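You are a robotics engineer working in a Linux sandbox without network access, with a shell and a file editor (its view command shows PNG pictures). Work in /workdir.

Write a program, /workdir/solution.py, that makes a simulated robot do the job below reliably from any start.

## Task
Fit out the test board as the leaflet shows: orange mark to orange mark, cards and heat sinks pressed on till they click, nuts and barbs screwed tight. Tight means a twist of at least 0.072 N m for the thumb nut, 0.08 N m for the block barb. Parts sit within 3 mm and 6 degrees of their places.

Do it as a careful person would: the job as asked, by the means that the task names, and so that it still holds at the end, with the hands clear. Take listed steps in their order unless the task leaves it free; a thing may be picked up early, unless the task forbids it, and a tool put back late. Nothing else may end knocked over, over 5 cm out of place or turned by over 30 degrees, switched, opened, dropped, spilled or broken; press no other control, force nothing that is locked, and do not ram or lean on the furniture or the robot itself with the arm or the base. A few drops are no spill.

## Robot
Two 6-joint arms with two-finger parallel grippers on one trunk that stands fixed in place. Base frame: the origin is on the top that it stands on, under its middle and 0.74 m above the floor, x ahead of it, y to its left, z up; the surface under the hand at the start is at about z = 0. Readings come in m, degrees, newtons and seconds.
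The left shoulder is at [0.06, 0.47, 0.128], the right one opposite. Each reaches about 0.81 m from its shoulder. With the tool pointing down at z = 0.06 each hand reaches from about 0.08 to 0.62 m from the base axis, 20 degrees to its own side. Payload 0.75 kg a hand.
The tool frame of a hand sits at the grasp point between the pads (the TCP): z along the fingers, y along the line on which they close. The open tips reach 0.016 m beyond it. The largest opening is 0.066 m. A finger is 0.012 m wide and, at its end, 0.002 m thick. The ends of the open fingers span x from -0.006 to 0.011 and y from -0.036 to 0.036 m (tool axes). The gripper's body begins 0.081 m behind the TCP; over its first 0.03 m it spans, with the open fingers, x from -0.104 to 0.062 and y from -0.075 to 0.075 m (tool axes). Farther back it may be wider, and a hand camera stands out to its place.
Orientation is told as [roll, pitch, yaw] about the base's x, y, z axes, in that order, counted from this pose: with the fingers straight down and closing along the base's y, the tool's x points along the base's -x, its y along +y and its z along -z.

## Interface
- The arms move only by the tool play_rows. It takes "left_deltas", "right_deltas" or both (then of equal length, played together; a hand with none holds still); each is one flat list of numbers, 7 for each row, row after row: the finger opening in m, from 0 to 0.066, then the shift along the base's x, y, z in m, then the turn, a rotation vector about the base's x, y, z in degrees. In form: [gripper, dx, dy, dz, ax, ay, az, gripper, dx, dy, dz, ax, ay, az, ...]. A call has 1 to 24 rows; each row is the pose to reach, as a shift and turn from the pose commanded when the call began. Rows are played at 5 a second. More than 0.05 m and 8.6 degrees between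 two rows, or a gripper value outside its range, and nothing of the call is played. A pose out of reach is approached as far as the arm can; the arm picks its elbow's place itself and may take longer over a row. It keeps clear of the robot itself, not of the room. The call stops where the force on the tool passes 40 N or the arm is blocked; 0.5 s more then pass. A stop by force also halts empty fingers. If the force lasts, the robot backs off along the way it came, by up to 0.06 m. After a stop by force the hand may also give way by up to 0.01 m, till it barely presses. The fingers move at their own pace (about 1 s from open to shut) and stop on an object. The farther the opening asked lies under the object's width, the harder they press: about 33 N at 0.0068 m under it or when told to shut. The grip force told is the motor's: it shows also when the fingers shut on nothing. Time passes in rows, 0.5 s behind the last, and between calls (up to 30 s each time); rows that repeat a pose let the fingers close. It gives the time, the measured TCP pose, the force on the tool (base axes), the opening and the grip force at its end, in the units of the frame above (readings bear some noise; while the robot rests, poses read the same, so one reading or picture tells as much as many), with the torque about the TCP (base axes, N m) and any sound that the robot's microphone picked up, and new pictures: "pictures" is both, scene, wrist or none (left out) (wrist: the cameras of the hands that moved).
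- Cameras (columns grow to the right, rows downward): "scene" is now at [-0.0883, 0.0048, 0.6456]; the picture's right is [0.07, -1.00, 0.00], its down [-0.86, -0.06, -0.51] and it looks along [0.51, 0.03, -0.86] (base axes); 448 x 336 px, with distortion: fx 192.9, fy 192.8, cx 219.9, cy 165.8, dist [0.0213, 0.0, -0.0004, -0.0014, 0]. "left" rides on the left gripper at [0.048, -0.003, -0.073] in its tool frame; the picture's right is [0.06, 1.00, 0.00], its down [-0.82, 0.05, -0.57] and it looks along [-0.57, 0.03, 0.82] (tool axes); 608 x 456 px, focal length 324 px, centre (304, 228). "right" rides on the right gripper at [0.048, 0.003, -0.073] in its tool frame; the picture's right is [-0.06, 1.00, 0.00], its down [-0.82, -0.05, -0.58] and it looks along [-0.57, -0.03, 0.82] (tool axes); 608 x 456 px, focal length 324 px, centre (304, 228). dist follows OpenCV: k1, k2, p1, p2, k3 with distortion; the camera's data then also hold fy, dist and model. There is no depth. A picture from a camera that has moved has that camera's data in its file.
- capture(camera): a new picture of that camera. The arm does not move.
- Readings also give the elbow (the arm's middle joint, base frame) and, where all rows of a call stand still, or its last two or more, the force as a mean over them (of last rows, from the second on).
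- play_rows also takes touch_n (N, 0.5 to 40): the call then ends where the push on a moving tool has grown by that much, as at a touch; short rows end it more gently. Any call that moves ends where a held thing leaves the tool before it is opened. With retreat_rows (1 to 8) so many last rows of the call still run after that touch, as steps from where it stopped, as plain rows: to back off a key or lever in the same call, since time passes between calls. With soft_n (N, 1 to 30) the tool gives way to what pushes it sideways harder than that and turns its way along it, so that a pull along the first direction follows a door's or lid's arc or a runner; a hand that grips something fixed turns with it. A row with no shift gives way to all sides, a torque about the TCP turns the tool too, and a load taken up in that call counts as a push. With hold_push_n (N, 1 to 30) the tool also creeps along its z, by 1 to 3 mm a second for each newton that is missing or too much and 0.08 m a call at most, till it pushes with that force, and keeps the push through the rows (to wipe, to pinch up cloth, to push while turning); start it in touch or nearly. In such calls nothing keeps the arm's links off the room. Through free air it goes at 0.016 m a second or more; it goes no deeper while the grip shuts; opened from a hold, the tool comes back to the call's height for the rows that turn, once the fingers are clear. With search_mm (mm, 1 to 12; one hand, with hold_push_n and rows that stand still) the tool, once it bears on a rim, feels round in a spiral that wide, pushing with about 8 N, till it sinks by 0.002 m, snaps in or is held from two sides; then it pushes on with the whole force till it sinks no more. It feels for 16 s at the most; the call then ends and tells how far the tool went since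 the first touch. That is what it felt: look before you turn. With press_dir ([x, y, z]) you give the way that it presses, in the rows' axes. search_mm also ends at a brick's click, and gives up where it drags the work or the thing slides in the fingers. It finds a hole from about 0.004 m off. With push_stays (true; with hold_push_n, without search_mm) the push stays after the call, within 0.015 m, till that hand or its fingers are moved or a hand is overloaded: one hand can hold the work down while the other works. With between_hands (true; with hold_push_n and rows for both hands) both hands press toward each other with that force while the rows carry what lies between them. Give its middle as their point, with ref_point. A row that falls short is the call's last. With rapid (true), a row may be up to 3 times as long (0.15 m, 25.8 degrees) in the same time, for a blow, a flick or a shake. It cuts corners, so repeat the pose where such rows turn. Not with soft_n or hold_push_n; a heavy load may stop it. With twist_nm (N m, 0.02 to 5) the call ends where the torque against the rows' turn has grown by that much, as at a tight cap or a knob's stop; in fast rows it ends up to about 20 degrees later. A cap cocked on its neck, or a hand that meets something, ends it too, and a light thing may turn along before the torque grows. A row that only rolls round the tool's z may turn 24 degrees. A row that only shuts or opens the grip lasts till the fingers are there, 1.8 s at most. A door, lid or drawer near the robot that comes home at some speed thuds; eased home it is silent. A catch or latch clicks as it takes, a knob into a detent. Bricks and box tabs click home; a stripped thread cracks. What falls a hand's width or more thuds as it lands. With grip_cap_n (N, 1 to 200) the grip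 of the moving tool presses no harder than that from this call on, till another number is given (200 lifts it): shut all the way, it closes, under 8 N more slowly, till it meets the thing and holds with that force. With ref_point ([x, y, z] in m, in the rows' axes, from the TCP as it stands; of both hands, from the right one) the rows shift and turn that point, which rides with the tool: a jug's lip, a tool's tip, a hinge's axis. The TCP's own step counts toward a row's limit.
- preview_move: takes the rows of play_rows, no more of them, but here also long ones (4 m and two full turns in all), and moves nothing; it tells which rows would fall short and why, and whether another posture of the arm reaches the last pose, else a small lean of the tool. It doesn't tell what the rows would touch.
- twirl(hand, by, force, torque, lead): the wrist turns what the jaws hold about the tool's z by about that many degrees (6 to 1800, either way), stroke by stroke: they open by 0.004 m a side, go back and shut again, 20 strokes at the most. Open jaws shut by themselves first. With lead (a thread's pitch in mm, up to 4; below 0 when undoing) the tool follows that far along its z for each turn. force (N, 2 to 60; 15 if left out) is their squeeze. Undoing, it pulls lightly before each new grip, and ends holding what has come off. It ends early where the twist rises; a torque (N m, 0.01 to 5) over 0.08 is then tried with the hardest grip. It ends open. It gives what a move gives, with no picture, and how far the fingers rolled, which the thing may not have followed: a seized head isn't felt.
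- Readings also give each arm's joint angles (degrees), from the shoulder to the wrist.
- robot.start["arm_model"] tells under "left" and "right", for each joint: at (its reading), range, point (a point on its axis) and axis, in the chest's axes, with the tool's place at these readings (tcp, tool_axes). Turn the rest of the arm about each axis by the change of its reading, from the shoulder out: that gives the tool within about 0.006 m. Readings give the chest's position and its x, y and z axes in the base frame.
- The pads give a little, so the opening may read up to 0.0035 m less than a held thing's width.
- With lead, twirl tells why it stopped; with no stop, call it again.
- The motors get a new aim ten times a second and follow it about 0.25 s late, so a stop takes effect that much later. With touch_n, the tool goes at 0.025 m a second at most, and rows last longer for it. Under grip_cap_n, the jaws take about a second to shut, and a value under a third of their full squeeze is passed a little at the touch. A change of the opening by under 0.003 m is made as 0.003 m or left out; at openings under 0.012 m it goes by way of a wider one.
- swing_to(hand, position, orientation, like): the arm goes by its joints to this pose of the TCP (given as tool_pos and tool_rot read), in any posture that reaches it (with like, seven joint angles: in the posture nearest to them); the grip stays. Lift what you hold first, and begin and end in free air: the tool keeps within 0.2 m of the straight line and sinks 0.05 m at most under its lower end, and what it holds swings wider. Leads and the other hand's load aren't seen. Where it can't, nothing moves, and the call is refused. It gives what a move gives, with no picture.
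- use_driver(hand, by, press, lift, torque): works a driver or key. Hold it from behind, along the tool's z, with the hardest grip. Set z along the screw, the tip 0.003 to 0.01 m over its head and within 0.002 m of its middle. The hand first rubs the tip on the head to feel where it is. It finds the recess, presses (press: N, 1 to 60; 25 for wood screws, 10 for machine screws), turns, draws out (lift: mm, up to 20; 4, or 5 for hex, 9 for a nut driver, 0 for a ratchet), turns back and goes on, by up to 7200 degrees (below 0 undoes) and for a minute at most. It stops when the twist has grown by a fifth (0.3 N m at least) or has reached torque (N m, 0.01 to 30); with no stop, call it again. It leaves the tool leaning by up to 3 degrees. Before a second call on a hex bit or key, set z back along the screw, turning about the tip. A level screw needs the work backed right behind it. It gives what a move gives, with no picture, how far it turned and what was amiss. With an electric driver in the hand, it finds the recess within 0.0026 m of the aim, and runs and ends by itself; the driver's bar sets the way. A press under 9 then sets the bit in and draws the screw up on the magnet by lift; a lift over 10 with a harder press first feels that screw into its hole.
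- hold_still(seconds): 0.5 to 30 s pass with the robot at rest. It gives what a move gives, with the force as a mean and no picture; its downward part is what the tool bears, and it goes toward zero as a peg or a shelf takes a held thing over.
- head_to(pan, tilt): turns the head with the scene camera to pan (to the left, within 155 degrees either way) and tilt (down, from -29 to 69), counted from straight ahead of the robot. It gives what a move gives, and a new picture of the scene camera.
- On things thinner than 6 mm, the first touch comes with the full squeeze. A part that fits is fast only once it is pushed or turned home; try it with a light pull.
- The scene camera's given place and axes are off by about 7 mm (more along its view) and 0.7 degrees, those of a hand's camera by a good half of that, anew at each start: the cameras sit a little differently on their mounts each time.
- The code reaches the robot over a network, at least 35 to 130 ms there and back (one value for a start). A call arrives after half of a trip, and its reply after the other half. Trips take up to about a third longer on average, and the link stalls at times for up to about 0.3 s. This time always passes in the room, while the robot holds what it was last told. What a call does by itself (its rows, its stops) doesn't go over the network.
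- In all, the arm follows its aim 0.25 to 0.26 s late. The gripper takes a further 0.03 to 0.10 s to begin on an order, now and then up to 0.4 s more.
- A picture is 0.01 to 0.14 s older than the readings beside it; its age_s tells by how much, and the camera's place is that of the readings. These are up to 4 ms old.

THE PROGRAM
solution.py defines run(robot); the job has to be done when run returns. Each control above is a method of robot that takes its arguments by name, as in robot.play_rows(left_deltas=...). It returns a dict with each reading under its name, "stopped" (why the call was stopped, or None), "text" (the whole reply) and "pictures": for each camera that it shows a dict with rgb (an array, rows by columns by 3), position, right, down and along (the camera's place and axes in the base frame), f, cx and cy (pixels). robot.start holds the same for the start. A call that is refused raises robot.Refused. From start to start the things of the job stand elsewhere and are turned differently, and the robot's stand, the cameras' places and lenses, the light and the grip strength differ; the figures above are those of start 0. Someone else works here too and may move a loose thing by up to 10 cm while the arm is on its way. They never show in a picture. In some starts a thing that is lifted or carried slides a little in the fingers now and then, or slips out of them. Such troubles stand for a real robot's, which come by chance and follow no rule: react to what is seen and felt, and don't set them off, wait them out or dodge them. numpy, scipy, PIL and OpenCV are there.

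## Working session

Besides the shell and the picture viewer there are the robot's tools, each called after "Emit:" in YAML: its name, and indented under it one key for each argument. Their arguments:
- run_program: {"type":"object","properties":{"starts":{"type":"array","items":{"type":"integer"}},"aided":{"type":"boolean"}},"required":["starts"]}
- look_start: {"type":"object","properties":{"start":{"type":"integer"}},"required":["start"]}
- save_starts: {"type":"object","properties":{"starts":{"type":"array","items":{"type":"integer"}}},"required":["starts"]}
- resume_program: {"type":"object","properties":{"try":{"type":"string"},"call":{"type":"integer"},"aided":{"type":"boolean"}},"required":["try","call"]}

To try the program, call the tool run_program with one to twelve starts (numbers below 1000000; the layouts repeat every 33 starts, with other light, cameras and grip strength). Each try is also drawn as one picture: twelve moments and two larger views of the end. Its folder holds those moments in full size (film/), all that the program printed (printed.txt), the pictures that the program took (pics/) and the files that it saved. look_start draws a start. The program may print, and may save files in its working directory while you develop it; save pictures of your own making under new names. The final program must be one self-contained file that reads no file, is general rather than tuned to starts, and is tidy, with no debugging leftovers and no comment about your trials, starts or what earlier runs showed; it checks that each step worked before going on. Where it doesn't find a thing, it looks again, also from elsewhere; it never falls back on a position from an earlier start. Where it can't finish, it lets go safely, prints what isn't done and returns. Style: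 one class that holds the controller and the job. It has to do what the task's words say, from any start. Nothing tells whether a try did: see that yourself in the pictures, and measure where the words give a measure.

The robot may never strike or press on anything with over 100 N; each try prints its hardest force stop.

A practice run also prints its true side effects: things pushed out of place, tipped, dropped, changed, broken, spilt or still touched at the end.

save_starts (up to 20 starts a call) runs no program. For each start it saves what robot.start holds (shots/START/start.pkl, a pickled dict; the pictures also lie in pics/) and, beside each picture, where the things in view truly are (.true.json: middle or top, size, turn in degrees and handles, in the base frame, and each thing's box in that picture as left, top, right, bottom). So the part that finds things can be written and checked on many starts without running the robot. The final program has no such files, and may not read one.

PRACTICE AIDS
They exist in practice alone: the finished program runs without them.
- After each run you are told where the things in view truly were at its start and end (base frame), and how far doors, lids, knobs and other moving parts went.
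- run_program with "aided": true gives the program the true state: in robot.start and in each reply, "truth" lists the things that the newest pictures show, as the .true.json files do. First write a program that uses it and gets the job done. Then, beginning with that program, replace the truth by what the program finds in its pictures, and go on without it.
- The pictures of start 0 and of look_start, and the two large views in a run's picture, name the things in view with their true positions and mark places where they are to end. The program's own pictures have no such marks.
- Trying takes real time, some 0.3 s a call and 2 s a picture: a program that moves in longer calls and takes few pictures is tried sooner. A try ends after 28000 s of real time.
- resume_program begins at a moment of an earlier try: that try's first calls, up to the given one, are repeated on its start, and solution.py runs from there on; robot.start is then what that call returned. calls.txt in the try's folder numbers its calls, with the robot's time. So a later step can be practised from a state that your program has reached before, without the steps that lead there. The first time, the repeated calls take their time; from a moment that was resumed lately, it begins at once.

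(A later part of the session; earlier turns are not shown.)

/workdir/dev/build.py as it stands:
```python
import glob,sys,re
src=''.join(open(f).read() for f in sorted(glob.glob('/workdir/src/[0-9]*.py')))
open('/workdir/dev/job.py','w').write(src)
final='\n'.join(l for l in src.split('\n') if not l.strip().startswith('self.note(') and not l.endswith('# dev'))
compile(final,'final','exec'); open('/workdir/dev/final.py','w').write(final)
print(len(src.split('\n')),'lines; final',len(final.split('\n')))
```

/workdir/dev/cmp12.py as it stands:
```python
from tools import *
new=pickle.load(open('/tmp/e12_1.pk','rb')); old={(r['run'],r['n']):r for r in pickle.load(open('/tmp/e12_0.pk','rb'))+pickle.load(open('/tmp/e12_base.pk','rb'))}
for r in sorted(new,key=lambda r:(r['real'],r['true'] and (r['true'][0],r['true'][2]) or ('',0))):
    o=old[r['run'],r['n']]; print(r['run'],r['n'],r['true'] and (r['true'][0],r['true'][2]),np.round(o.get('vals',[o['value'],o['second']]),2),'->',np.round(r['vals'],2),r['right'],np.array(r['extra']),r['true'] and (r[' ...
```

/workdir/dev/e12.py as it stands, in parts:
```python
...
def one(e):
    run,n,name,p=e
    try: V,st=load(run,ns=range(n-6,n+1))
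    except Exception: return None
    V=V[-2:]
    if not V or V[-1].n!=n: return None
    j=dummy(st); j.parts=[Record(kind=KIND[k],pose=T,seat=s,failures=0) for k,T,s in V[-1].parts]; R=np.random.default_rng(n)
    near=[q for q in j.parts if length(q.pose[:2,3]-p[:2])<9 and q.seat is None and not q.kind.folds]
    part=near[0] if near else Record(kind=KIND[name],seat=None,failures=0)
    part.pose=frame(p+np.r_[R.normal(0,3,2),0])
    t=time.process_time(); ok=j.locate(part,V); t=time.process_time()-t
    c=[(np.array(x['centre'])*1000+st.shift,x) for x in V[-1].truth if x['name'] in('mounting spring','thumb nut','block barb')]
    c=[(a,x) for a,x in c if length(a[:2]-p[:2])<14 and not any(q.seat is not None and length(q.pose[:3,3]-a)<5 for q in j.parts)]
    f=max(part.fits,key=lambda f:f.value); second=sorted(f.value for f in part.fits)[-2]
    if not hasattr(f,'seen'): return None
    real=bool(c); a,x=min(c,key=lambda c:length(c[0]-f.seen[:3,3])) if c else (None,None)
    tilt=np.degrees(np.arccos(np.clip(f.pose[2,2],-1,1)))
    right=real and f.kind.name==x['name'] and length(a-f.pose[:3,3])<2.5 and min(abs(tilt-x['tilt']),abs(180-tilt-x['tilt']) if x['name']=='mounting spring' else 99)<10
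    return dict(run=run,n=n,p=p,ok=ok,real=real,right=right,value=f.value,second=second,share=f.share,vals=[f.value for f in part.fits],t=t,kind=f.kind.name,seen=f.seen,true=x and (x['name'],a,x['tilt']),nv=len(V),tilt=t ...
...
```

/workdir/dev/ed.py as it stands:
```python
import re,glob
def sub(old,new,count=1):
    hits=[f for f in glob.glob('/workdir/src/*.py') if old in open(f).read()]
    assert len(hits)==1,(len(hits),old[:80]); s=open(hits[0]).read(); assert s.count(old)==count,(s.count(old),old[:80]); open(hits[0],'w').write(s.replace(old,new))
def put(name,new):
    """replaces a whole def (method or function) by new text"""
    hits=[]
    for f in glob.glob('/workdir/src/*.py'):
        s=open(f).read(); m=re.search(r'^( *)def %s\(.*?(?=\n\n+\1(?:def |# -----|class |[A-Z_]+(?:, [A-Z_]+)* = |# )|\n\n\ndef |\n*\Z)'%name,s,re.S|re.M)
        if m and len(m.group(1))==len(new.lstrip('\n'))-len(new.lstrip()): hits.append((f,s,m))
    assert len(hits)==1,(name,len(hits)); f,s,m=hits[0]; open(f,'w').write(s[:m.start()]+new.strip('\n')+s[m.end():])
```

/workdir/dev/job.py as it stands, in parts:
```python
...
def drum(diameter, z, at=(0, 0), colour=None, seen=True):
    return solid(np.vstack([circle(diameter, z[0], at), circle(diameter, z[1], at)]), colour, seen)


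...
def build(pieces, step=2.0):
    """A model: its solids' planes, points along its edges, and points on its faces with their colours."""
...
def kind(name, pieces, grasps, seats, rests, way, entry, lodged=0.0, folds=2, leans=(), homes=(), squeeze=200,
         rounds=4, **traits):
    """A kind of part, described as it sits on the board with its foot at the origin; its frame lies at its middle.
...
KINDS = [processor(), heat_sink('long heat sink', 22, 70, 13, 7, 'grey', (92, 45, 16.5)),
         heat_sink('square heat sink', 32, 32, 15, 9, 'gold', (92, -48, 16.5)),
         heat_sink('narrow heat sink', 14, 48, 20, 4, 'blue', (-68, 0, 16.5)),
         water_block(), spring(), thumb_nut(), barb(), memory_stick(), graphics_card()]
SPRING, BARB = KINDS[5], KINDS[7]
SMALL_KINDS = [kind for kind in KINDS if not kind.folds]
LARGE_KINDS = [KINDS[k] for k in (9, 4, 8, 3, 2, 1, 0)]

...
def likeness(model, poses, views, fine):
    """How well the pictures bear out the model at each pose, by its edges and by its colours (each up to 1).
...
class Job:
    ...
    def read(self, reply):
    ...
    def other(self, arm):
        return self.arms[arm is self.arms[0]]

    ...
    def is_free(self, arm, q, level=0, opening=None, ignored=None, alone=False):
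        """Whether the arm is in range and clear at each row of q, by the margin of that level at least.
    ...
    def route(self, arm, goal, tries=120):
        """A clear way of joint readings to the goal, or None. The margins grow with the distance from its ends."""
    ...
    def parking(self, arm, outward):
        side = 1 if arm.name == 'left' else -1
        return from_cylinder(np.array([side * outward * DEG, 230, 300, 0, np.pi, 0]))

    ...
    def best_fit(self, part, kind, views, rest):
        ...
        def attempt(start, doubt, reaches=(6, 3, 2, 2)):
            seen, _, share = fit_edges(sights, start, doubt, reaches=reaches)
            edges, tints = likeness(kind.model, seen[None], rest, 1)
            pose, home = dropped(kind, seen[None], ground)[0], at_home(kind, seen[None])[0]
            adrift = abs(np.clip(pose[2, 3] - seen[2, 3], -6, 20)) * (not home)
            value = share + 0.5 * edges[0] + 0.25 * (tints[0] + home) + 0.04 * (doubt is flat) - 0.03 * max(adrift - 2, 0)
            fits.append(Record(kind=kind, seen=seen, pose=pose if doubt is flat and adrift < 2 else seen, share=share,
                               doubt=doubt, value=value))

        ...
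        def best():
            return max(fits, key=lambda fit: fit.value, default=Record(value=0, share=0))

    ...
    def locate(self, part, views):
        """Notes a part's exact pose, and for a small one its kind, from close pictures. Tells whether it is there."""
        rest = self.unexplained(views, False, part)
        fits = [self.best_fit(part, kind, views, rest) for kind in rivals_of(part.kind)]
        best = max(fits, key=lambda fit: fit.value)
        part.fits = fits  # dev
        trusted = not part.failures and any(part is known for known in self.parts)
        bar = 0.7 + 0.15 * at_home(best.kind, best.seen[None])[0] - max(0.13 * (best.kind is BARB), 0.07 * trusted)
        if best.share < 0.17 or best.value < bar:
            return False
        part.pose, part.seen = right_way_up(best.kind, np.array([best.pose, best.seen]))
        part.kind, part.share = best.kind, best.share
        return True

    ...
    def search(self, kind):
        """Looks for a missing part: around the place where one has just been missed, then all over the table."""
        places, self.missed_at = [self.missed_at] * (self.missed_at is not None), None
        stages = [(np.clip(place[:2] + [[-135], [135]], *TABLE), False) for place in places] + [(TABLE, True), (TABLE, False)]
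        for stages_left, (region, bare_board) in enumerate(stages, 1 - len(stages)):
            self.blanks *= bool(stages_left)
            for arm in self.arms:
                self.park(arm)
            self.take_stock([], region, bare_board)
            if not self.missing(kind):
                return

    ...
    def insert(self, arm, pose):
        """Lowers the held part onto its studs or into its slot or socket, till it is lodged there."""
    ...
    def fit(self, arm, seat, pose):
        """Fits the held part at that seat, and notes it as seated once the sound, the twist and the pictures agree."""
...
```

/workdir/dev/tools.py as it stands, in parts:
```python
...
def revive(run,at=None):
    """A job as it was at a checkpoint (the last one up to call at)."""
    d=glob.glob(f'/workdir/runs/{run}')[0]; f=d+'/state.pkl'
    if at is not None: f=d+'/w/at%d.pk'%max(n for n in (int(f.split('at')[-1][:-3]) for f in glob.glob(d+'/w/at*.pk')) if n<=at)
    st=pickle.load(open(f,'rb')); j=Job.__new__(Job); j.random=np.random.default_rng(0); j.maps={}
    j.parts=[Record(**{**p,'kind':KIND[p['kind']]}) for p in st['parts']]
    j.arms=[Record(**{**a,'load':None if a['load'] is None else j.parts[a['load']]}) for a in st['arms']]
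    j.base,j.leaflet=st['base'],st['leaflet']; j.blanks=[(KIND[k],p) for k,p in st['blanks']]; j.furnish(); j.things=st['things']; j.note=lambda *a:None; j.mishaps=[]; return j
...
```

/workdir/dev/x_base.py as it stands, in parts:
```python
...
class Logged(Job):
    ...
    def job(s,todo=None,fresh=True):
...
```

```bash
cd /workdir/dev; cat > /tmp/x.py <<'E'
from ed import *
sub("""SPRING, BARB = KINDS[5], KINDS[7]
""","""SPRING, BARB = KINDS[5], KINDS[7]
COILS = build([drum(10, (-8, 8), colour='grey', seen=False), *[drum(10.6, (z, z + 1.2)) for z in np.arange(-6.6, 6, 2.4)]], 1)
""")
sub("""            fits.append(Record(kind=kind, seen=seen,""","""            if kind is SPRING:
                value += 0.4 * likeness(COILS, seen[None], rest, 1)[0][0] - 0.02
            fits.append(Record(kind=kind, seen=seen,""")
sub("""        best = max(fits, key=lambda fit: fit.value)
        part.fits = fits  # dev
""","""        others = [other.kind for other in self.parts if other is not part]
        best = max(fits, key=lambda fit: fit.value + 0.1 * (others.count(fit.kind) < len(fit.kind.seats)))
        part.fits = fits  # dev
""")
sub("default=Record(value=0, share=0))","default=Record(kind=kind, seen=part.pose, value=0, share=0))")
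sub("""        places, self.missed_at = [self.missed_at]""","""        kinds = [part.kind for part in self.parts]
        self.parts = [part for part in self.parts if part.seat is not None or kinds.count(part.kind) <= len(part.kind.seats)]
        places, self.missed_at = [self.missed_at]""")
sub('''        """Looks for a missing part: around the place where one has just been missed, then all over the table."""''','''        """Looks for a missing part: around the place where one has just been missed, then all over the table.

        Where too many of one kind are noted, one of them has been mistaken, so they are looked for anew as well."""''')
E
PYTHONPATH=. python3 /tmp/x.py; python3 build.py; python3 - <<'E'
s=open('e12.py').read()
s=s.replace("    f=max(part.fits,key=lambda f:f.value);","    f=[f for f in part.fits if f.kind is part.kind][0] if ok else max(part.fits,key=lambda f:f.value);")
open('e12.py','w').write(s)
E
time SUB=1 ./py e12.py;  ./py cmp12.py | grep -E "spring|0\.6[5-9]|0\.7" | sed 's/\[[^]]*\] -> //'; grep -n "def __eq__\|class Record" -A3 ../src/10_geometry.py; grep -n "Record" ../src/10_geometry.py | head -3
```

```text
2572 lines; final 2549
54 events
right 26 [0.67 0.69 0.71 0.74 0.91] false 26 [0.6  0.66 0.68 0.69 0.71] wrong 2 cpu 4.5
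026_start1 529 -- real mounting spring 0.63 0.56 0.28 [169.7 -91.7  23.9] tilt 8 ('thumb nut', array([178., -93.,   8.]), 90) 2 [np.float64(0.24), np.float64(0.18)]
027_start11 818 -- real thumb nut 0.67 0.64 0.32 [-109.3   57.8    8.8] tilt 90 ('thumb nut', array([-109.,   58.,    8.]), 90) 2 [np.float64(0.2), np.float64(0.23)]
027_start20 678 ok FALSE mounting spring 0.71 0.69 0.32 [ 112.6 -107.6   38.7] tilt 9 None 2 [np.float64(0.1), np.float64(0.2)]
028_start36 769 -- real thumb nut 0.62 0.60 0.29 [  92.6 -145.8   22.4] tilt 90 ('mounting spring', array([  86., -147.,    6.]), 90) 2 [np.float64(0.21), np.float64(0.24)]
026_start1 797 None [0.58 0.6  0.28] False [-0.06 -0.1 ] None
026_start1 892 None [0.68 0.53 0.3 ] False [0.3  0.23] None
026_start1 1431 None [0.65 0.48 0.29] False [0.2  0.25] None
026_start1 1709 None [0.6  0.58 0.33] False [-0.07 -0.05] None
027_start20 97 None [0.66 0.54 0.24] False [0.17 0.23] None
027_start20 281 None [0.6  0.66 0.33] False [0.11 0.15] None
027_start20 672 None [0.58 0.6  0.33] False [-0.14 -0.19] None
027_start20 678 None [0.71 0.69 0.33] False [0.1 0.2] None
022_start0 223 ('mounting spring', 0) [0.97 0.82 0.34] True [0.26 0.29] [-0.3  0.3  0. ]
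022_start1 273 ('mounting spring', 0) [1.27 0.85 0.3 ] True [0.39 0.43] [ 0.2 -0.2  0.1]
027_start11 415 ('mounting spring', 0) [0.94 0.44 0.27] True [0.22 0.31] [ 0.1 -0.1  0.6]
027_start11 445 ('mounting spring', 0) [1.13 0.71 0.36] True [0.39 0.33] [ 0.3  0.4 -0.1]
027_start11 478 ('mounting spring', 0) [1.26 0.88 0.38] True [0.45 0.45] [0.4 0.  0.4]
027_start2 479 ('mounting spring', 0) [1.2  0.82 0.33] True [0.22 0.28] [ 0.4  0.7 -0.4]
027_start6 605 ('mounting spring', 0) [1.11 0.76 0.31] True [0.27 0.29] [-0.3 -0.5 -0.5]
027_start8 500 ('mounting spring', 0) [1.   0.72 0.26] True [0.1  0.14] [0.2 0.3 0.1]
028_start36 118 ('mounting spring', 90) [0.71 0.7  0.37] True [0.24 0.24] [ 0.1 -0.1 -0. ]
028_start36 769 ('mounting spring', 90) [0.6  0.62 0.3 ] False [0.21 0.24] [ 6.6  1.2 16.4]
028_start62 103 ('mounting spring', 90) [0.95 0.72 0.35] True [0.21 0.27] [ 0.1 -0.  -0.8]
028_start62 451 ('mounting spring', 90) [0.86 0.64 0.33] True [0.27 0.3 ] [-0.1 -0.6 -1.4]
028_start62 475 ('mounting spring', 90) [0.91 0.63 0.32] True [0.17 0.18] [-0.3 -2.  -0.8]
022_start0 100 ('thumb nut', 90) [0.56 0.77 0.29] True [0.1  0.13] [0.  0.4 0.3]
022_start0 276 ('thumb nut', 90) [0.54 0.72 0.29] True [0.07 0.07] [-0.   0.4  0.2]
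022_start0 448 ('thumb nut', 90) [0.57 0.77 0.31] True [0.05 0.06] [-0.1  0.5  0.3]
027_start11 818 ('thumb nut', 90) [0.64 0.67 0.29] True [0.2  0.23] [-0.3 -0.2  0.8]
027_start23 959 ('thumb nut', 90) [0.61 0.77 0.3 ] True [0.06 0.08] [0.8 0.5 0.2]
027_start23 993 ('thumb nut', 90) [0.62 0.76 0.28] True [0.19 0.17] [-0.2 -0.1 -0.6]
027_start23 1015 ('thumb nut', 90) [0.64 0.91 0.33] True [0.15 0.2 ] [ 0.4 -0.3 -0. ]
9:from types import SimpleNamespace as Record
real	2m17.953s
user	4m20.017s
sys	0m0.681s
```

```bash
cd /workdir/dev; cat > /tmp/x.py <<'E'
from ed import *
put('missing','''    def noted(self, kind, ignored=None):
        return sum(part.kind is kind and part is not ignored for part in self.parts)

    def missing(self, kind):
        return max(len(kind.seats) - self.noted(kind), 0)
''')
sub("""        others = [other.kind for other in self.parts if other is not part]
        best = max(fits, key=lambda fit: fit.value + 0.1 * (others.count(fit.kind) < len(fit.kind.seats)))
""","""        best = max(fits, key=lambda fit: fit.value + 0.1 * (self.noted(fit.kind, part) < len(fit.kind.seats)))
""")
sub("""        kinds = [part.kind for part in self.parts]
        self.parts = [part for part in self.parts if part.seat is not None or kinds.count(part.kind) <= len(part.kind.seats)]
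""","""        self.parts = [part for part in self.parts if part.seat is not None or self.noted(part.kind) <= len(part.kind.seats)]
""")
E
PYTHONPATH=. python3 /tmp/x.py; python3 build.py; cd /workdir; cat > solution.py <<'E'
import sys; sys.path.insert(0,'/workdir/dev')
from x_base import *
def run(robot):
    Logged.patience=800; Logged.limit=3500
    Logged(robot).job()
E
cd dev; cat > /tmp/b.py <<'E'
from tools import *
import ast,builtins
src=open('/workdir/dev/job.py').read(); tree=ast.parse(src); import job
names={n.id for n in ast.walk(tree) if isinstance(n,ast.Name) and isinstance(n.ctx,ast.Load)}
stored={n.id for n in ast.walk(tree) if isinstance(n,ast.Name) and isinstance(n.ctx,ast.Store)}|{a.arg for n in ast.walk(tree) if isinstance(n,ast.arguments) for a in n.args+n.kwonlyargs+[x for x in (n.vararg,n.kwarg) if x]}|{n.name for n in ast.walk(tree) if isinstance(n,(ast.FunctionDef,ast.ExceptHandler))}
print('undefined',names-stored-set(dir(job))-set(dir(builtins)))
attrs={n.attr for n in ast.walk(tree) if isinstance(n,ast.Attribute) and isinstance(n.value,ast.Name) and n.value.id=='self'}
sa={n.attr for n in ast.walk(tree) if isinstance(n,ast.Attribute) and isinstance(n.ctx,ast.Store)}
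print('self?',attrs-sa-set(dir(job.Job)))
print('unused',[n.name for n in ast.walk(tree) if isinstance(n,ast.FunctionDef) and n.name not in names|attrs],[n for n in stored if n.isupper() and n not in names])
j=revive('028_start47',300); p=j.parts[3]; q=j.arms[0].q; print(j.is_free(j.arms[0],np.array([q,q]),np.array([0,3])),j.is_free(j.arms[0],np.zeros((0,6)),2), j.route(j.arms[0],j.parking(j.arms[0],5)) is not None)
E
cp /tmp/b.py lint.py; ./py lint.py; cp -r ../src ../src_bak5
```

```text
2573 lines; final 2550
undefined set()
self? {'note'}
Traceback (most recent call last):
  File "/workdir/dev/lint.py", line 10, in <module>
    print('unused',[n.name for n in ast.walk(tree) if isinstance(n,ast.FunctionDef) and n.name not in names|attrs],[n for n in stored if n.isupper() and n not in names])
                                                                                                                                         ^^^^^^^^^
AttributeError: 'NoneType' object has no attribute 'isupper'
```

```bash
cd /workdir/dev; cat lint.py; cat ../solution.py; wc -l ../src/*.py
```

```text
from tools import *
import ast,builtins
src=open('/workdir/dev/job.py').read(); tree=ast.parse(src); import job
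names={n.id for n in ast.walk(tree) if isinstance(n,ast.Name) and isinstance(n.ctx,ast.Load)}
stored={n.id for n in ast.walk(tree) if isinstance(n,ast.Name) and isinstance(n.ctx,ast.Store)}|{a.arg for n in ast.walk(tree) if isinstance(n,ast.arguments) for a in n.args+n.kwonlyargs+[x for x in (n.vararg,n.kwarg) if x]}|{n.name for n in ast.walk(tree) if isinstance(n,(ast.FunctionDef,ast.ExceptHandler))}
print('undefined',names-stored-set(dir(job))-set(dir(builtins)))
attrs={n.attr for n in ast.walk(tree) if isinstance(n,ast.Attribute) and isinstance(n.value,ast.Name) and n.value.id=='self'}
sa={n.attr for n in ast.walk(tree) if isinstance(n,ast.Attribute) and isinstance(n.ctx,ast.Store)}
print('self?',attrs-sa-set(dir(job.Job)))
print('unused',[n.name for n in ast.walk(tree) if isinstance(n,ast.FunctionDef) and n.name not in names|attrs],[n for n in stored if n.isupper() and n not in names])
j=revive('028_start47',300); p=j.parts[3]; q=j.arms[0].q; print(j.is_free(j.arms[0],np.array([q,q]),np.array([0,3])),j.is_free(j.arms[0],np.zeros((0,6)),2), j.route(j.arms[0],j.parking(j.arms[0],5)) is not None)
import sys; sys.path.insert(0,'/workdir/dev')
from x_base import *
def run(robot):
    Logged.patience=800; Logged.limit=3500
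    Logged(robot).job()
   242 ../src/10_geometry.py
   110 ../src/15_solids.py
    33 ../src/20_pads.py
   145 ../src/22_room.py
   208 ../src/24_parts.py
   112 ../src/30_camera.py
    95 ../src/35_fit.py
   251 ../src/40_search.py
   438 ../src/60_robot.py
   212 ../src/70_find.py
   152 ../src/75_plan.py
   256 ../src/80_handle.py
   318 ../src/85_fit.py
  2572 total
```

```bash
cd /workdir/dev; sed -i 's/if n.isupper() and n not in names/if n and n.isupper() and n not in names/' lint.py; python3 build.py; ./py lint.py
```

```text
2573 lines; final 2550
undefined set()
self? {'note'}
unused ['run', '__init__', 'run'] []
[ True  True] [] True
```

```bash
cd /workdir/dev; cat x_base.py; cat ../src/85_fit.py
```

```text
import sys,time,pickle,os,traceback,re; sys.path.insert(0,'/workdir/dev')
from job import *
np.set_printoptions(precision=2,suppress=True,linewidth=190)
KIND={k.name:k for k in KINDS}
def plain(bodies):
    names={id(m):n for n,m in dict(F1=FINGERS[1],F0=FINGERS[-1],PALM=PALM,FORE=FORE,UPPER=UPPER).items()}; names.update({id(k.model):k.name for k in KINDS})
    return [(names[id(m)],T) for m,T in bodies]
def fmt(x):
    if isinstance(x,np.ndarray) and x.shape==(6,): return '[%.1f %.1f %.1f | %.1f %.1f %.1f]'%(*x[:3],*x[3:]/DEG)
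    if isinstance(x,np.ndarray): return str(x.round(1))
    return '%.2f'%x if isinstance(x,(float,np.floating)) else str(x)
def gname(kind,g):
    n=[i for i,h in enumerate(kind.grasps) if h is g]
    return n[0] if n else 'IMPROVISED skew %.0f span %.0f'%(length(gap(g.start,g.tool)[3:])/DEG,g.span)
class Logged(Job):
    limit=3000; patience=600; t=0; t_add=0
    def __init__(s,robot):
        sys.stdout=open('out.txt','w',buffering=1); os.makedirs('w',exist_ok=True)
        s.n=0; s.tag=''; s.things={}; s.moves=[]; s.views=[]; s.t0=time.time(); s.reply=robot.start; super().__init__(robot); s.heed(robot.start)
        s.start_no=int(re.search(r'start(\d+)',os.getcwd()).group(1))
    def heed(s,r):
        s.truth=r.get('truth') or []
        for t in s.truth:
            c=np.array(t['centre'])*1000
            for k in list(s.things):
                if k[0]==t['name'] and length(c-k[1:])<5: del s.things[k]
            s.things[(t['name'],*c)]=t
    def shift(s): return np.r_[np.round((s.base[:2,3]-(-303,-25))/50)*50+(-303,-25),0]
    def true_near(s,part,place=None):
        place=part.pose[:3,3] if place is None else place
        c=[(np.array(t['centre'])*1000+s.shift(),t) for t in s.truth if t['name']==part.kind.name]
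        if not c: return ''
        p,t=min(c,key=lambda c:length(c[0]-place)); return 'true %s yaw %s tilt %s'%(p.round(),t.get('yaw'),t.get('tilt'))
    def note(s,what,part,*a):
        print('%4d'%s.n,what,*[fmt(x) for x in a], ('%s at %s up %s %s'%(part.kind.name,part.pose[:3,3].round(1),part.pose[2,:3].round(2),s.true_near(part))) if what in('examined','verified','doubtful','not found') else '', ' '.join('%.2f'%f.value for f in getattr(part,'fits',[])) if what in('examined','doubtful','not found') else '')
    def call(s,control,**a):
        if s.limit and (s.t>s.limit or s.t-s.t_add>s.patience): raise TimeoutError('guard')
        try: r=super().call(control,**a)
        except Setback as e: print('    ',s.n,'REFUSED',e); raise
        s.n+=1; s.heed(r); s.reply=r; s.t=r.get('t') or s.t
        extra=[l for l in r['text'].split('\n') if l and not l.startswith(('t:','left_','right_','chest','head pan','left joints','right joints','truth','stops so far'))]
        if control not in('capture','head_to') and extra: print('    ',s.n,control,'|'.join(extra)[:420],'| stopped:' if r.get('stopped') else '',r.get('stopped') or '')
        return r
    def play(s,arm,rows,opening=None,touches=False,**o):
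        q0,l0=arm.q,arm.aim; ok=super().play(arm,rows,opening,touches,**o); s.moves.append((s.n,arm.name,q0,l0,np.array(rows),arm.q,arm.aim,np.r_[arm.force,arm.torque],ok,{**o,'touches':touches})); return ok
    def shoot(s,cam):
        v=super().shoot(cam); v.n=s.n; cv2.imwrite('w/%03d.png'%s.n,v.rgb[:,:,::-1]); return v
    def place_view(s,v):
        v=super().place_view(v); a=v.arm
        if not hasattr(v,'tag'): v.tag,v.truth=s.tag,s.truth
        pickle.dump(dict(n=v.n,tag=v.tag,arm=a.name,q=v.q,pose=v.pose,tool=v.tool,width=v.width,f=v.f,fix=v.fix,truth=v.truth,blockers=plain(v.blockers),cover=plain(v.cover),
            mount=mount_frame(a),load=a.load and (a.load.kind.name,a.grasp,a.grip),parts=[(p.kind.name,p.pose,p.seat) for p in s.parts]),open('w/%03d.pkl'%v.n,'wb'))
        return v
    def save(s,name='state.pkl'):
        ix=lambda p:None if p is None else [i for i,q in enumerate(s.parts) if q is p][0]
        pickle.dump(dict(n=s.n,arms=[{**vars(a),'load':ix(a.load)} for a in s.arms],base=s.base,moves=s.moves if name=='state.pkl' else [],things=s.things,leaflet=s.leaflet,blanks=[(k.name,p) for k,p in s.blanks],
            parts=[{**{k:v for k,v in vars(p).items() if k not in('views','fits')},'kind':p.kind.name} for p in s.parts]),open(name,'wb'))
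        print('saved',name,s.n,'calls',round(time.time()-s.t0),'s real',round(time.process_time(),1),'s cpu, t',s.now())
    def now(s): return s.reply.get('t') or s.reply.get('time') or (re.search(r't: ([\d.]+)',s.reply.get('text','')) or [0,None])[1]
    def mark(s): s.save('w/at%d.pk'%s.n)
    def restore(s,name):
        st=pickle.load(open(name,'rb')); s.parts=[Record(**{**p,'kind':KIND[p['kind']]}) for p in st['parts']]
        s.arms=[Record(**{**a,'load':None if a['load'] is None else s.parts[a['load']]}) for a in st['arms']]
        s.base,s.leaflet,s.n=st['base'],st['leaflet'],st['n']; s.blanks=[(KIND[k],p) for k,p in st['blanks']]; s.furnish(); s.read(s.robot.start)
    def quick(s):
        import glob
        for d in sorted(glob.glob('/workdir/runs/*_start%d'%s.start_no))[::-1]:
            f=sorted(glob.glob(d+'/w/at*.pk'),key=lambda f:int(f.split('at')[-1][:-3]))
            if f and int(d.split('/')[-1][:3])>=22 and int(f[0].split('at')[-1][:-3])>60:
                s.restore(f[0]); s.n=0; print('quick from',f[0])
                for a in s.arms: a.aim,a.adrift=a.q,True; s.follow(a,s.arc_way(a.q,s.parking(a,0)),50); a.stray=np.zeros(6)
                for p in s.parts:
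                    if p.kind is SPRING and p.pose[2,2]<0: p.pose=p.pose@UPSIDE_DOWN
                return True
        return False
    def fit(s,arm,seat,pose): s.mark(); return super().fit(arm,seat,pose)
    def add(s,kind): s.t_add=s.t; print('=====',kind.name,'t',s.t); s.mark(); return super().add(kind)
    def hand_over(s,arm,*a): print('     hand over from',arm.name); return super().hand_over(arm,*a)
    def search(s,kind): print('     search',kind.name,s.missed_at); return super().search(kind)
    def take(s,arm,part,grasp):
        T=part.pose@grasp.start; print('     take',part.kind.name,arm.name,gname(part.kind,grasp),'lean %.0f'%np.degrees(np.arccos(np.clip(-T[2,2],-1,1))),'w',grasp.width,'fits',grasp.fits); return super().take(arm,part,grasp)
    def job(s,todo=None,fresh=True):
        try:
            if fresh=='quick' and s.quick(): pass
            elif fresh: s.start_up(); print('missing',[(k.name,s.missing(k)) for k in KINDS if s.missing(k)],'t',s.reply.get('t'))
            for kind in ([KINDS[k] for k in todo] if todo else [k for k in KINDS for _ in s.free_seats(k)]):
                try: s.add(kind)
                except Setback as e:
                    print('GAVE UP',e); s.stand_down()
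                    if kind.name in('water block','mounting spring'): break
            s.stand_down(); print('LEFT',[(k.name,len(s.free_seats(k))) for k in KINDS if s.free_seats(k)])
        except Exception: print(traceback.format_exc())
        finally: s.save()

    # -------------------------------------------------------------------------- fitting

    def height_over(self, arm, pose):
        return gap(self.held_pose(arm), pose)[2]

    def off_line(self, arm, pose):
        foot = frame(arm.load.kind.foot)
        return length(gap(self.held_pose(arm) @ foot, pose @ foot)[:2])

    def dip(self, arm, pose):
        """Brings the held part down on its first touch over the pose, the last of the way by the shoulder alone."""
        kind = arm.load.kind
        touch = joints_for(arm, nudged(raised(pose, kind.entry) @ invert(arm.grip), -arm.stray))
        down = -np.eye(6)[1] / jacobian(touch)[2, 1]
        leeway = np.r_[0.7, 0.7, 2, 1.2 * DEG, 1.2 * DEG, 0.6 / kind.radius if kind.folds else 10 * DEG]
        self.settle(arm, nudged(true_tool(arm, touch - 3 * down), arm.stray), arm.grip @ frame(kind.foot), leeway, 4)
        self.note('aimed', arm.load, gap(self.held_pose(arm), pose))
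        if self.off_line(arm, pose) > 3.5:
            raise Setback(f'the {kind.name} does not get over its place')
        depth = self.height_over(arm, pose) - kind.entry + 5
        self.bear(arm, arm.q + np.outer([0.3, 0.6, 0.85, 1, 1], depth * down))
        self.note('dipped', arm.load, gap(self.held_pose(arm), pose), arm.force)

    def bear(self, arm, rows):
        if not self.play(arm, rows, touches=True):
            raise Setback(self.halt)

    def feel(self, arm, pose, sunk):
        """Leads the held part's foot along a widening spiral by the wrist, bearing down lightly, till it has sunk."""
        kind, t = arm.load.kind, np.linspace(0, 1, 49)[1:]
        foot = (invert(shoulder_frame(arm)) @ self.held_pose(arm) @ frame(kind.foot))[:3, 3]
        slopes, rows = jacobian(arm.q + joint_errors(arm, arm.q), foot), np.tile(arm.q, (len(t), 1))
        spiral = (0.5 + 3 * t)[:, None] * np.c_[np.cos(12 * np.pi * t), np.sin(12 * np.pi * t), 0 * t]
        rows[:, 3:] += spiral @ np.linalg.inv(slopes[[0, 1, 5], 3:]).T
        rows[:, 1] -= 4 / slopes[2, 1]
        for stretch in np.split(rows, 4)[:kind.rounds]:
            if self.height_over(arm, pose) > sunk:
                self.bear(arm, stretch)
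                self.note('  spiral', None, gap(self.held_pose(arm), pose), arm.force)

    def insert(self, arm, pose):
        """Lowers the held part onto its studs or into its slot or socket, till it is lodged there."""
        part, kind = arm.load, arm.load.kind
        witness = self.call_witness(arm) if len(kind.homes) or part.failures else None
        depth = kind.entry - kind.lodged
        sunk = kind.lodged + max(0.3 * depth - 0.7, depth - 3.2, 1.1)
        self.check_grip(arm, witness)
        for attempt in range(6):
            if not self.is_free(arm, joints_for(arm, raised(pose, 2) @ invert(arm.grip))[None], ignored=part, alone=True)[0]:
                raise Setback(f'the {kind.name} has shifted in the fingers')
            self.slide(arm, raised(pose, kind.entry + 7) @ invert(arm.grip), speed=6, rest=2)
            self.check_grip(arm, witness)
            self.dip(arm, frame(np.r_[self.random.normal(0, 0.25 * attempt, 2), 0]) @ pose)
            self.feel(arm, pose, sunk)
            height = self.height_over(arm, pose)
            if kind.lodged + 1 < height < sunk:
                self.slide(arm, frame(-np.r_[gap(self.held_pose(arm), pose)[:2] / 2, height - kind.lodged + 3]) @ self.tool(arm),
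                           speed=3, rest=2, touches=True)
                self.note('lowered', arm.load, gap(self.held_pose(arm), pose), arm.force)
            if kind.folds and kind.entry > 4:
                self.check_grip(arm, witness)
            height = max(self.height_over(arm, pose), proud_of(kind, self.held_pose(arm), pose) - 0.025 * kind.radius)
            self.note('lodged', arm.load, height)
            bar = min(sunk + 0.5 * attempt, kind.lodged + np.clip(0.55 * depth, 1.5, 4)) + 3.5 * (not depth)
            if height < bar and self.off_line(arm, pose) < 3 + 0.02 * kind.radius:
                return
            self.slide(arm, raised(self.tool(arm), kind.entry + 9 - self.height_over(arm, pose)), speed=4, rest=2)
            witness = witness or self.call_witness(arm)
            self.check_grip(arm, witness)
        raise Setback(f'the {kind.name} does not go in')

    def bearing(self, arm, force):
        """The joints' aims at which the tool bears down on what it touches with about that force."""
        return arm.q - force * jacobian(arm.q)[2] / STIFFNESS

    def press(self, arm, limit):
        """Bears down harder and harder, till a click is heard or the force has reached the limit. Tells whether it clicked."""
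        lowest = self.tool(arm)[2, 3] - 11
        for force in np.arange(8, 70, 4):
            if self.clicked or arm.force[2] > limit or self.halt or self.tool(arm)[2, 3] < lowest:
                break
            self.play(arm, [self.bearing(arm, force)] * 2, touches=True)
            self.note('press', None, force, arm.force, self.tool(arm)[2, 3] - lowest - 11, self.clicked)
        self.relax(arm)
        return self.clicked

    def press_on_top(self, arm, part, axes):
        """Presses a lodged part home with the shut fingertips, with the tool's axes as given. Tells whether it clicked."""
        spot = carry(part.pose, np.array([np.r_[part.kind.foot[:2] / 2, part.kind.half[2]]]))[0]
        tool = frame(spot, axes) @ frame((-PAD_MIDDLE, 0, -TIP))
        self.clicked = False
        self.set_fingers(arm, 0)
        self.travel(arm, joints_for(arm, raised(tool, 25)))
        self.slide(arm, raised(tool, 6), speed=8, rest=2)
        self.look(arm)
        self.settle(arm, raised(tool, 5), frame(TIP * Z), np.r_[0.7, 0.7, 2, [3 * DEG] * 3])
        self.slide(arm, raised(tool, -3), speed=3, rest=2, touches=True)
        self.press(arm, 34)
        self.slide(arm, raised(self.tool(arm), STAND_OFF), speed=10, rest=2)
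        return self.clicked

    def roll(self, arm, goal, pace, push=0, **options):
        """Turns the last joint to the goal at that pace (degrees a row). Tells whether it got there."""
        rows = np.tile(self.bearing(arm, push), (int(abs(goal - arm.q[5]) / (pace * DEG)) + 1, 1))
        rows[:, 5] = np.linspace(arm.q[5], goal, len(rows) + 1)[1:]
        return self.play(arm, rows, touches=push > 0, **options)

    def regrip(self, arm, pose, squeeze):
        """Opens the fingers, rolls the hand back and shuts it again on a round part that stands at the pose.

        Tells whether it has got hold of it."""
        def centre(leeway):
            tool = facing(-Z, self.tool(arm)[:3, 1], (pose @ arm.grasp.tool)[:3, 3])
            self.note('regrip', arm.load, gap(self.tool(arm), tool))
            with contextlib.suppress(Setback):
                self.settle(arm, tool, frame(10 * Z), leeway * np.r_[1.3, 1.3, 1.6, 2 * DEG, 2 * DEG, 10 * DEG])

        self.play(arm, [arm.q], arm.grasp.width + 8)
        centre(1.5)
        self.roll(arm, -STROKE, 22)
        centre(1)
        self.shut(arm, squeeze)
        return self.holds(arm)

    def screw(self, arm, pose, height):
        """Screws the part down from that height, lightly and stroke by stroke, then firmly and slowly.

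        Tells whether it is tight."""
        kind, lowest = arm.load.kind, height - 1.5 * arm.load.kind.pitch
        self.shut(arm, 12)
        while height > -3.5 * kind.pitch and self.holds(arm):
            start = arm.q[5]
            free = self.roll(arm, STROKE, 22, 3 * (height > lowest), twist_nm=0.06)
            height -= kind.pitch * max(arm.q[5] - start, 1) / (2 * np.pi)
            self.note('stroke', arm.load, free, (arm.q[5] - start) / DEG, height, arm.torque, arm.force, arm.width, self.height_over(arm, pose))
            if not free and self.regrip(arm, raised(pose, max(height, 0)), 200):
                start = arm.q[5]  # dev
                free = self.roll(arm, arm.q[5] + 70 * DEG, 3, twist_nm=1.6 * kind.torque)
                self.note('tighten', arm.load, free, (arm.q[5] - start) / DEG, arm.torque, arm.force, arm.width)
                if not free and 'torque grew' in self.halt and self.holds(arm):
                    return True
            self.regrip(arm, raised(pose, max(height, 0)), 12)
        return False

    def screw_on(self, arm, part, grasp, pose, height):
        """Takes hold of a part that stands at that height over its seat, and screws it further. Tells whether it is tight."""
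        tool = raised(pose, height) @ grasp.tool
        self.set_fingers(arm, grasp.width + 8)
        self.travel(arm, joints_for(arm, backed(tool, STAND_OFF)), rest=2)
        self.look(arm)
        self.slide(arm, backed(tool, 0.8 * STAND_OFF), backed(tool, 4), tool, speed=8, rest=2)
        arm.load, arm.grasp, arm.grip = part, grasp, invert(grasp.tool)
        tight = self.regrip(arm, raised(pose, height), 12) and self.screw(arm, pose, height)
        self.let_go(arm)
        return tight

    def height_seen(self, part, pose, arms):
        """How far new pictures show the part standing over the pose; None if they don't show it there.

        Of fits that are about as good, the one nearest to its noted height counts."""
        kind, sights = part.kind, self.sights_of(part, self.look_closely(part, arms))
        fits = [fit_edges(sights, raised(pose, height), doubt_of((1, 1, 2), 3 if kind.folds else 1))
                for height in np.arange(0, min(kind.entry, 7) + 1, 2)]
        seen, _, share = max(fits, key=lambda fit: fit[2] - 0.012 * abs(gap(fit[0], part.pose)[2]))
        part.pose = seen if share > 0.2 else part.pose
        self.note('verified', part, gap(seen, pose), share, 'proud', proud_of(kind, seen, pose))
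        return proud_of(kind, seen, pose) if share > 0.2 and length(gap(seen, pose)[:2]) < 2.5 else None

    def fit(self, arm, seat, pose):
        """Fits the held part at that seat, and notes it as seated once the sound, the twist and the pictures agree."""
        part, kind, grasp, arms = arm.load, arm.load.kind, arm.grasp, [arm, self.other(arm)]
        self.sought, self.clicked = pose @ invert(arm.grip), False
        self.travel(arm, joints_for(arm, raised(self.sought, kind.entry + 25)), rest=2)
        self.insert(arm, pose)
        axes = self.tool(arm)[:3, :3]
        fast = self.press(arm, 22) if kind.way == 'press' else kind.way == 'screw' and self.screw(arm, pose, kind.lodged)
        self.let_go(arm)
        for tries_left in range(3, -1, -1):
            part.pose = raised(pose, 0 if fast else kind.lodged)
            height = self.height_seen(part, pose, arms)
            height = self.height_seen(part, pose, arms) if height is None else height
            if fast:
                home = height is None or height < FLUSH[kind.way] or not tries_left
            elif kind.way == 'lay':
                home = height is not None and height < min(0.6 * kind.entry, FLUSH['lay'])
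            else:
                home = kind.way == 'press' and not tries_left and height is not None and height < kind.lodged / 2
            if home:
                part.seat = seat
                return
            if height is None or kind.way == 'lay' or not tries_left:
                break
            if kind.way == 'press':
                fast |= self.press_on_top(arm, part, axes)
            else:
                fast = self.screw_on(arm, part, grasp, pose, max(height, 0))
        raise Setback(f'the {kind.name} is not home')

    # -------------------------------------------------------------------------- the order of work

    def start_up(self):
        """Finds the board, the arms' errors, the leaflet and the parts."""
        self.find_board()
        views = []
        for arm in self.nearest_arms(np.zeros(2)):
            self.furnish(75, 30)
            views += self.calibrate(arm)
        views = [self.place_view(view) for view in views]
        self.find_leaflet(views)
        self.take_stock(views, TABLE, True)

    def advance(self, part, aside=False):
        """Takes a part to its seat, or to a stop on the table. Tells whether there was a way to take it.

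        A part that has twice failed to go in from one grip is gripped anew first."""
        anew = self.holder(part) is not None and part.failures % 2 == 0
        plan = self.plan(part, anew, aside) if self.holder(part) else self.pick_up(part, aside)
        for step in range(5 if plan else 0):
            if self.holder(part):
                self.move_on(self.holder(part), plan, not (aside or anew and step == 0))
        return plan is not None

    def on_board(self, part):
        points = carry(part.pose, part.kind.outline)
        return touching(points * (1, 1, 0) + 10 * Z, -2, [(PCB, UPRIGHT)]).any()

    def next_part(self, kind):
        """The part to deal with next: one in hand, one in trouble, one that lies on the board, or the handiest."""
        def rank(part):
            ease = self.choose_grasp(part, self.plan(part, False))[0] if part.kind is kind else 0
            return not self.holder(part), part.failures % 4 == 0, not self.on_board(part), ease

        return min((part for part in self.loose_parts()
                    if part.kind is kind or self.holder(part) or self.on_board(part) and part.failures < 3),
                   key=rank, default=None)

    def make_room(self, part):
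        """Sets the nearest loose neighbour of a part aside; failing that, pushes the part itself into the open."""
        own = cKDTree(carry(part.pose, part.kind.outline))
        gaps = [(own.query(carry(other.pose, other.kind.outline))[0].min(), other)
                for other in self.loose_parts() if other is not part and not at_home(other.kind, other.pose[None])[0]]
        for distance, other in sorted(gaps, key=lambda entry: entry[0]):
            if distance < 70 and self.advance(other, True):
                return
        self.shove(part)

    def recover(self, arm):
        """After a setback: notes a part that has been lost, and gets the hand clear of what is around it."""
        self.relax(arm)
        if arm.load is not None:
            self.make_do(arm)
        if arm.load is not None and not self.holds(arm):
            part, pose, arm.load = arm.load, self.held_pose(arm), None
            part.pose = dropped(part.kind, pose[None], self.ground(part))[0]
        if not self.is_free(arm, arm.q[None], 2, alone=True)[0]:
            tool = self.tool(arm)
            goal = backed(tool, STAND_OFF) if arm.load is None else raised(tool, 30)
            self.follow(arm, self.straight_way(arm, tool, goal), 8, rest=2)

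    def goes_through(self, step, *arguments):
        """Does a step, and recovers if that ends in a setback. Tells whether it ended without one."""
        self.sought = None
        try:
            step(*arguments)
            return True
        except Setback as setback:
            print(f'Setback: {setback}.')
        self.mishaps += [self.sought] * (self.sought is not None)
        for arm in self.arms:
            with contextlib.suppress(Setback):
                self.recover(arm)
        return False

    def deal_with(self, part, kind):
        """Takes a part of that kind onward and any other out of the way, or makes room for doing so."""
        if not self.advance(part, part.kind is not kind):
            self.make_room(part)

    def add(self, kind):
        """Fits one more part of that kind."""
        wanted, self.mishaps = len(self.free_seats(kind)) - 1, []
        for _ in range(16):
            in_stock = any(part.kind is kind for part in self.loose_parts())
            if self.missing(kind) > in_stock * self.written_off.get(kind.name, 0) and len(self.free_arms()) == 2:
                self.goes_through(self.search, kind)
                self.written_off[kind.name] = self.missing(kind)
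            part = self.next_part(kind)
            if part is None:
                raise Setback(f'a {kind.name} is not to be found')
            part.failures += not self.goes_through(self.deal_with, part, kind)
            if len(self.free_seats(kind)) == wanted:
                return
        raise Setback(f'the {kind.name} does not get fitted')

    def stand_down(self):
        """Puts down what the hands still hold, and takes them clear of the board."""
        for arm in self.arms * 3:
            if arm.load is not None:
                self.goes_through(self.advance, arm.load, True)
        for arm in self.arms:
            self.goes_through(self.park, arm)

    def run(self):
        try:
            self.start_up()
            for kind in KINDS:
                while self.free_seats(kind):
                    self.add(kind)
        except Setback as setback:
            left = ', '.join(f'{len(self.free_seats(kind))} x {kind.name}' for kind in KINDS if self.free_seats(kind))
            print(f'Stopped: {setback}. Not done: {left}.')
        if self.fixed is not None:
            self.stand_down()


def run(robot):
    Job(robot).run()
```

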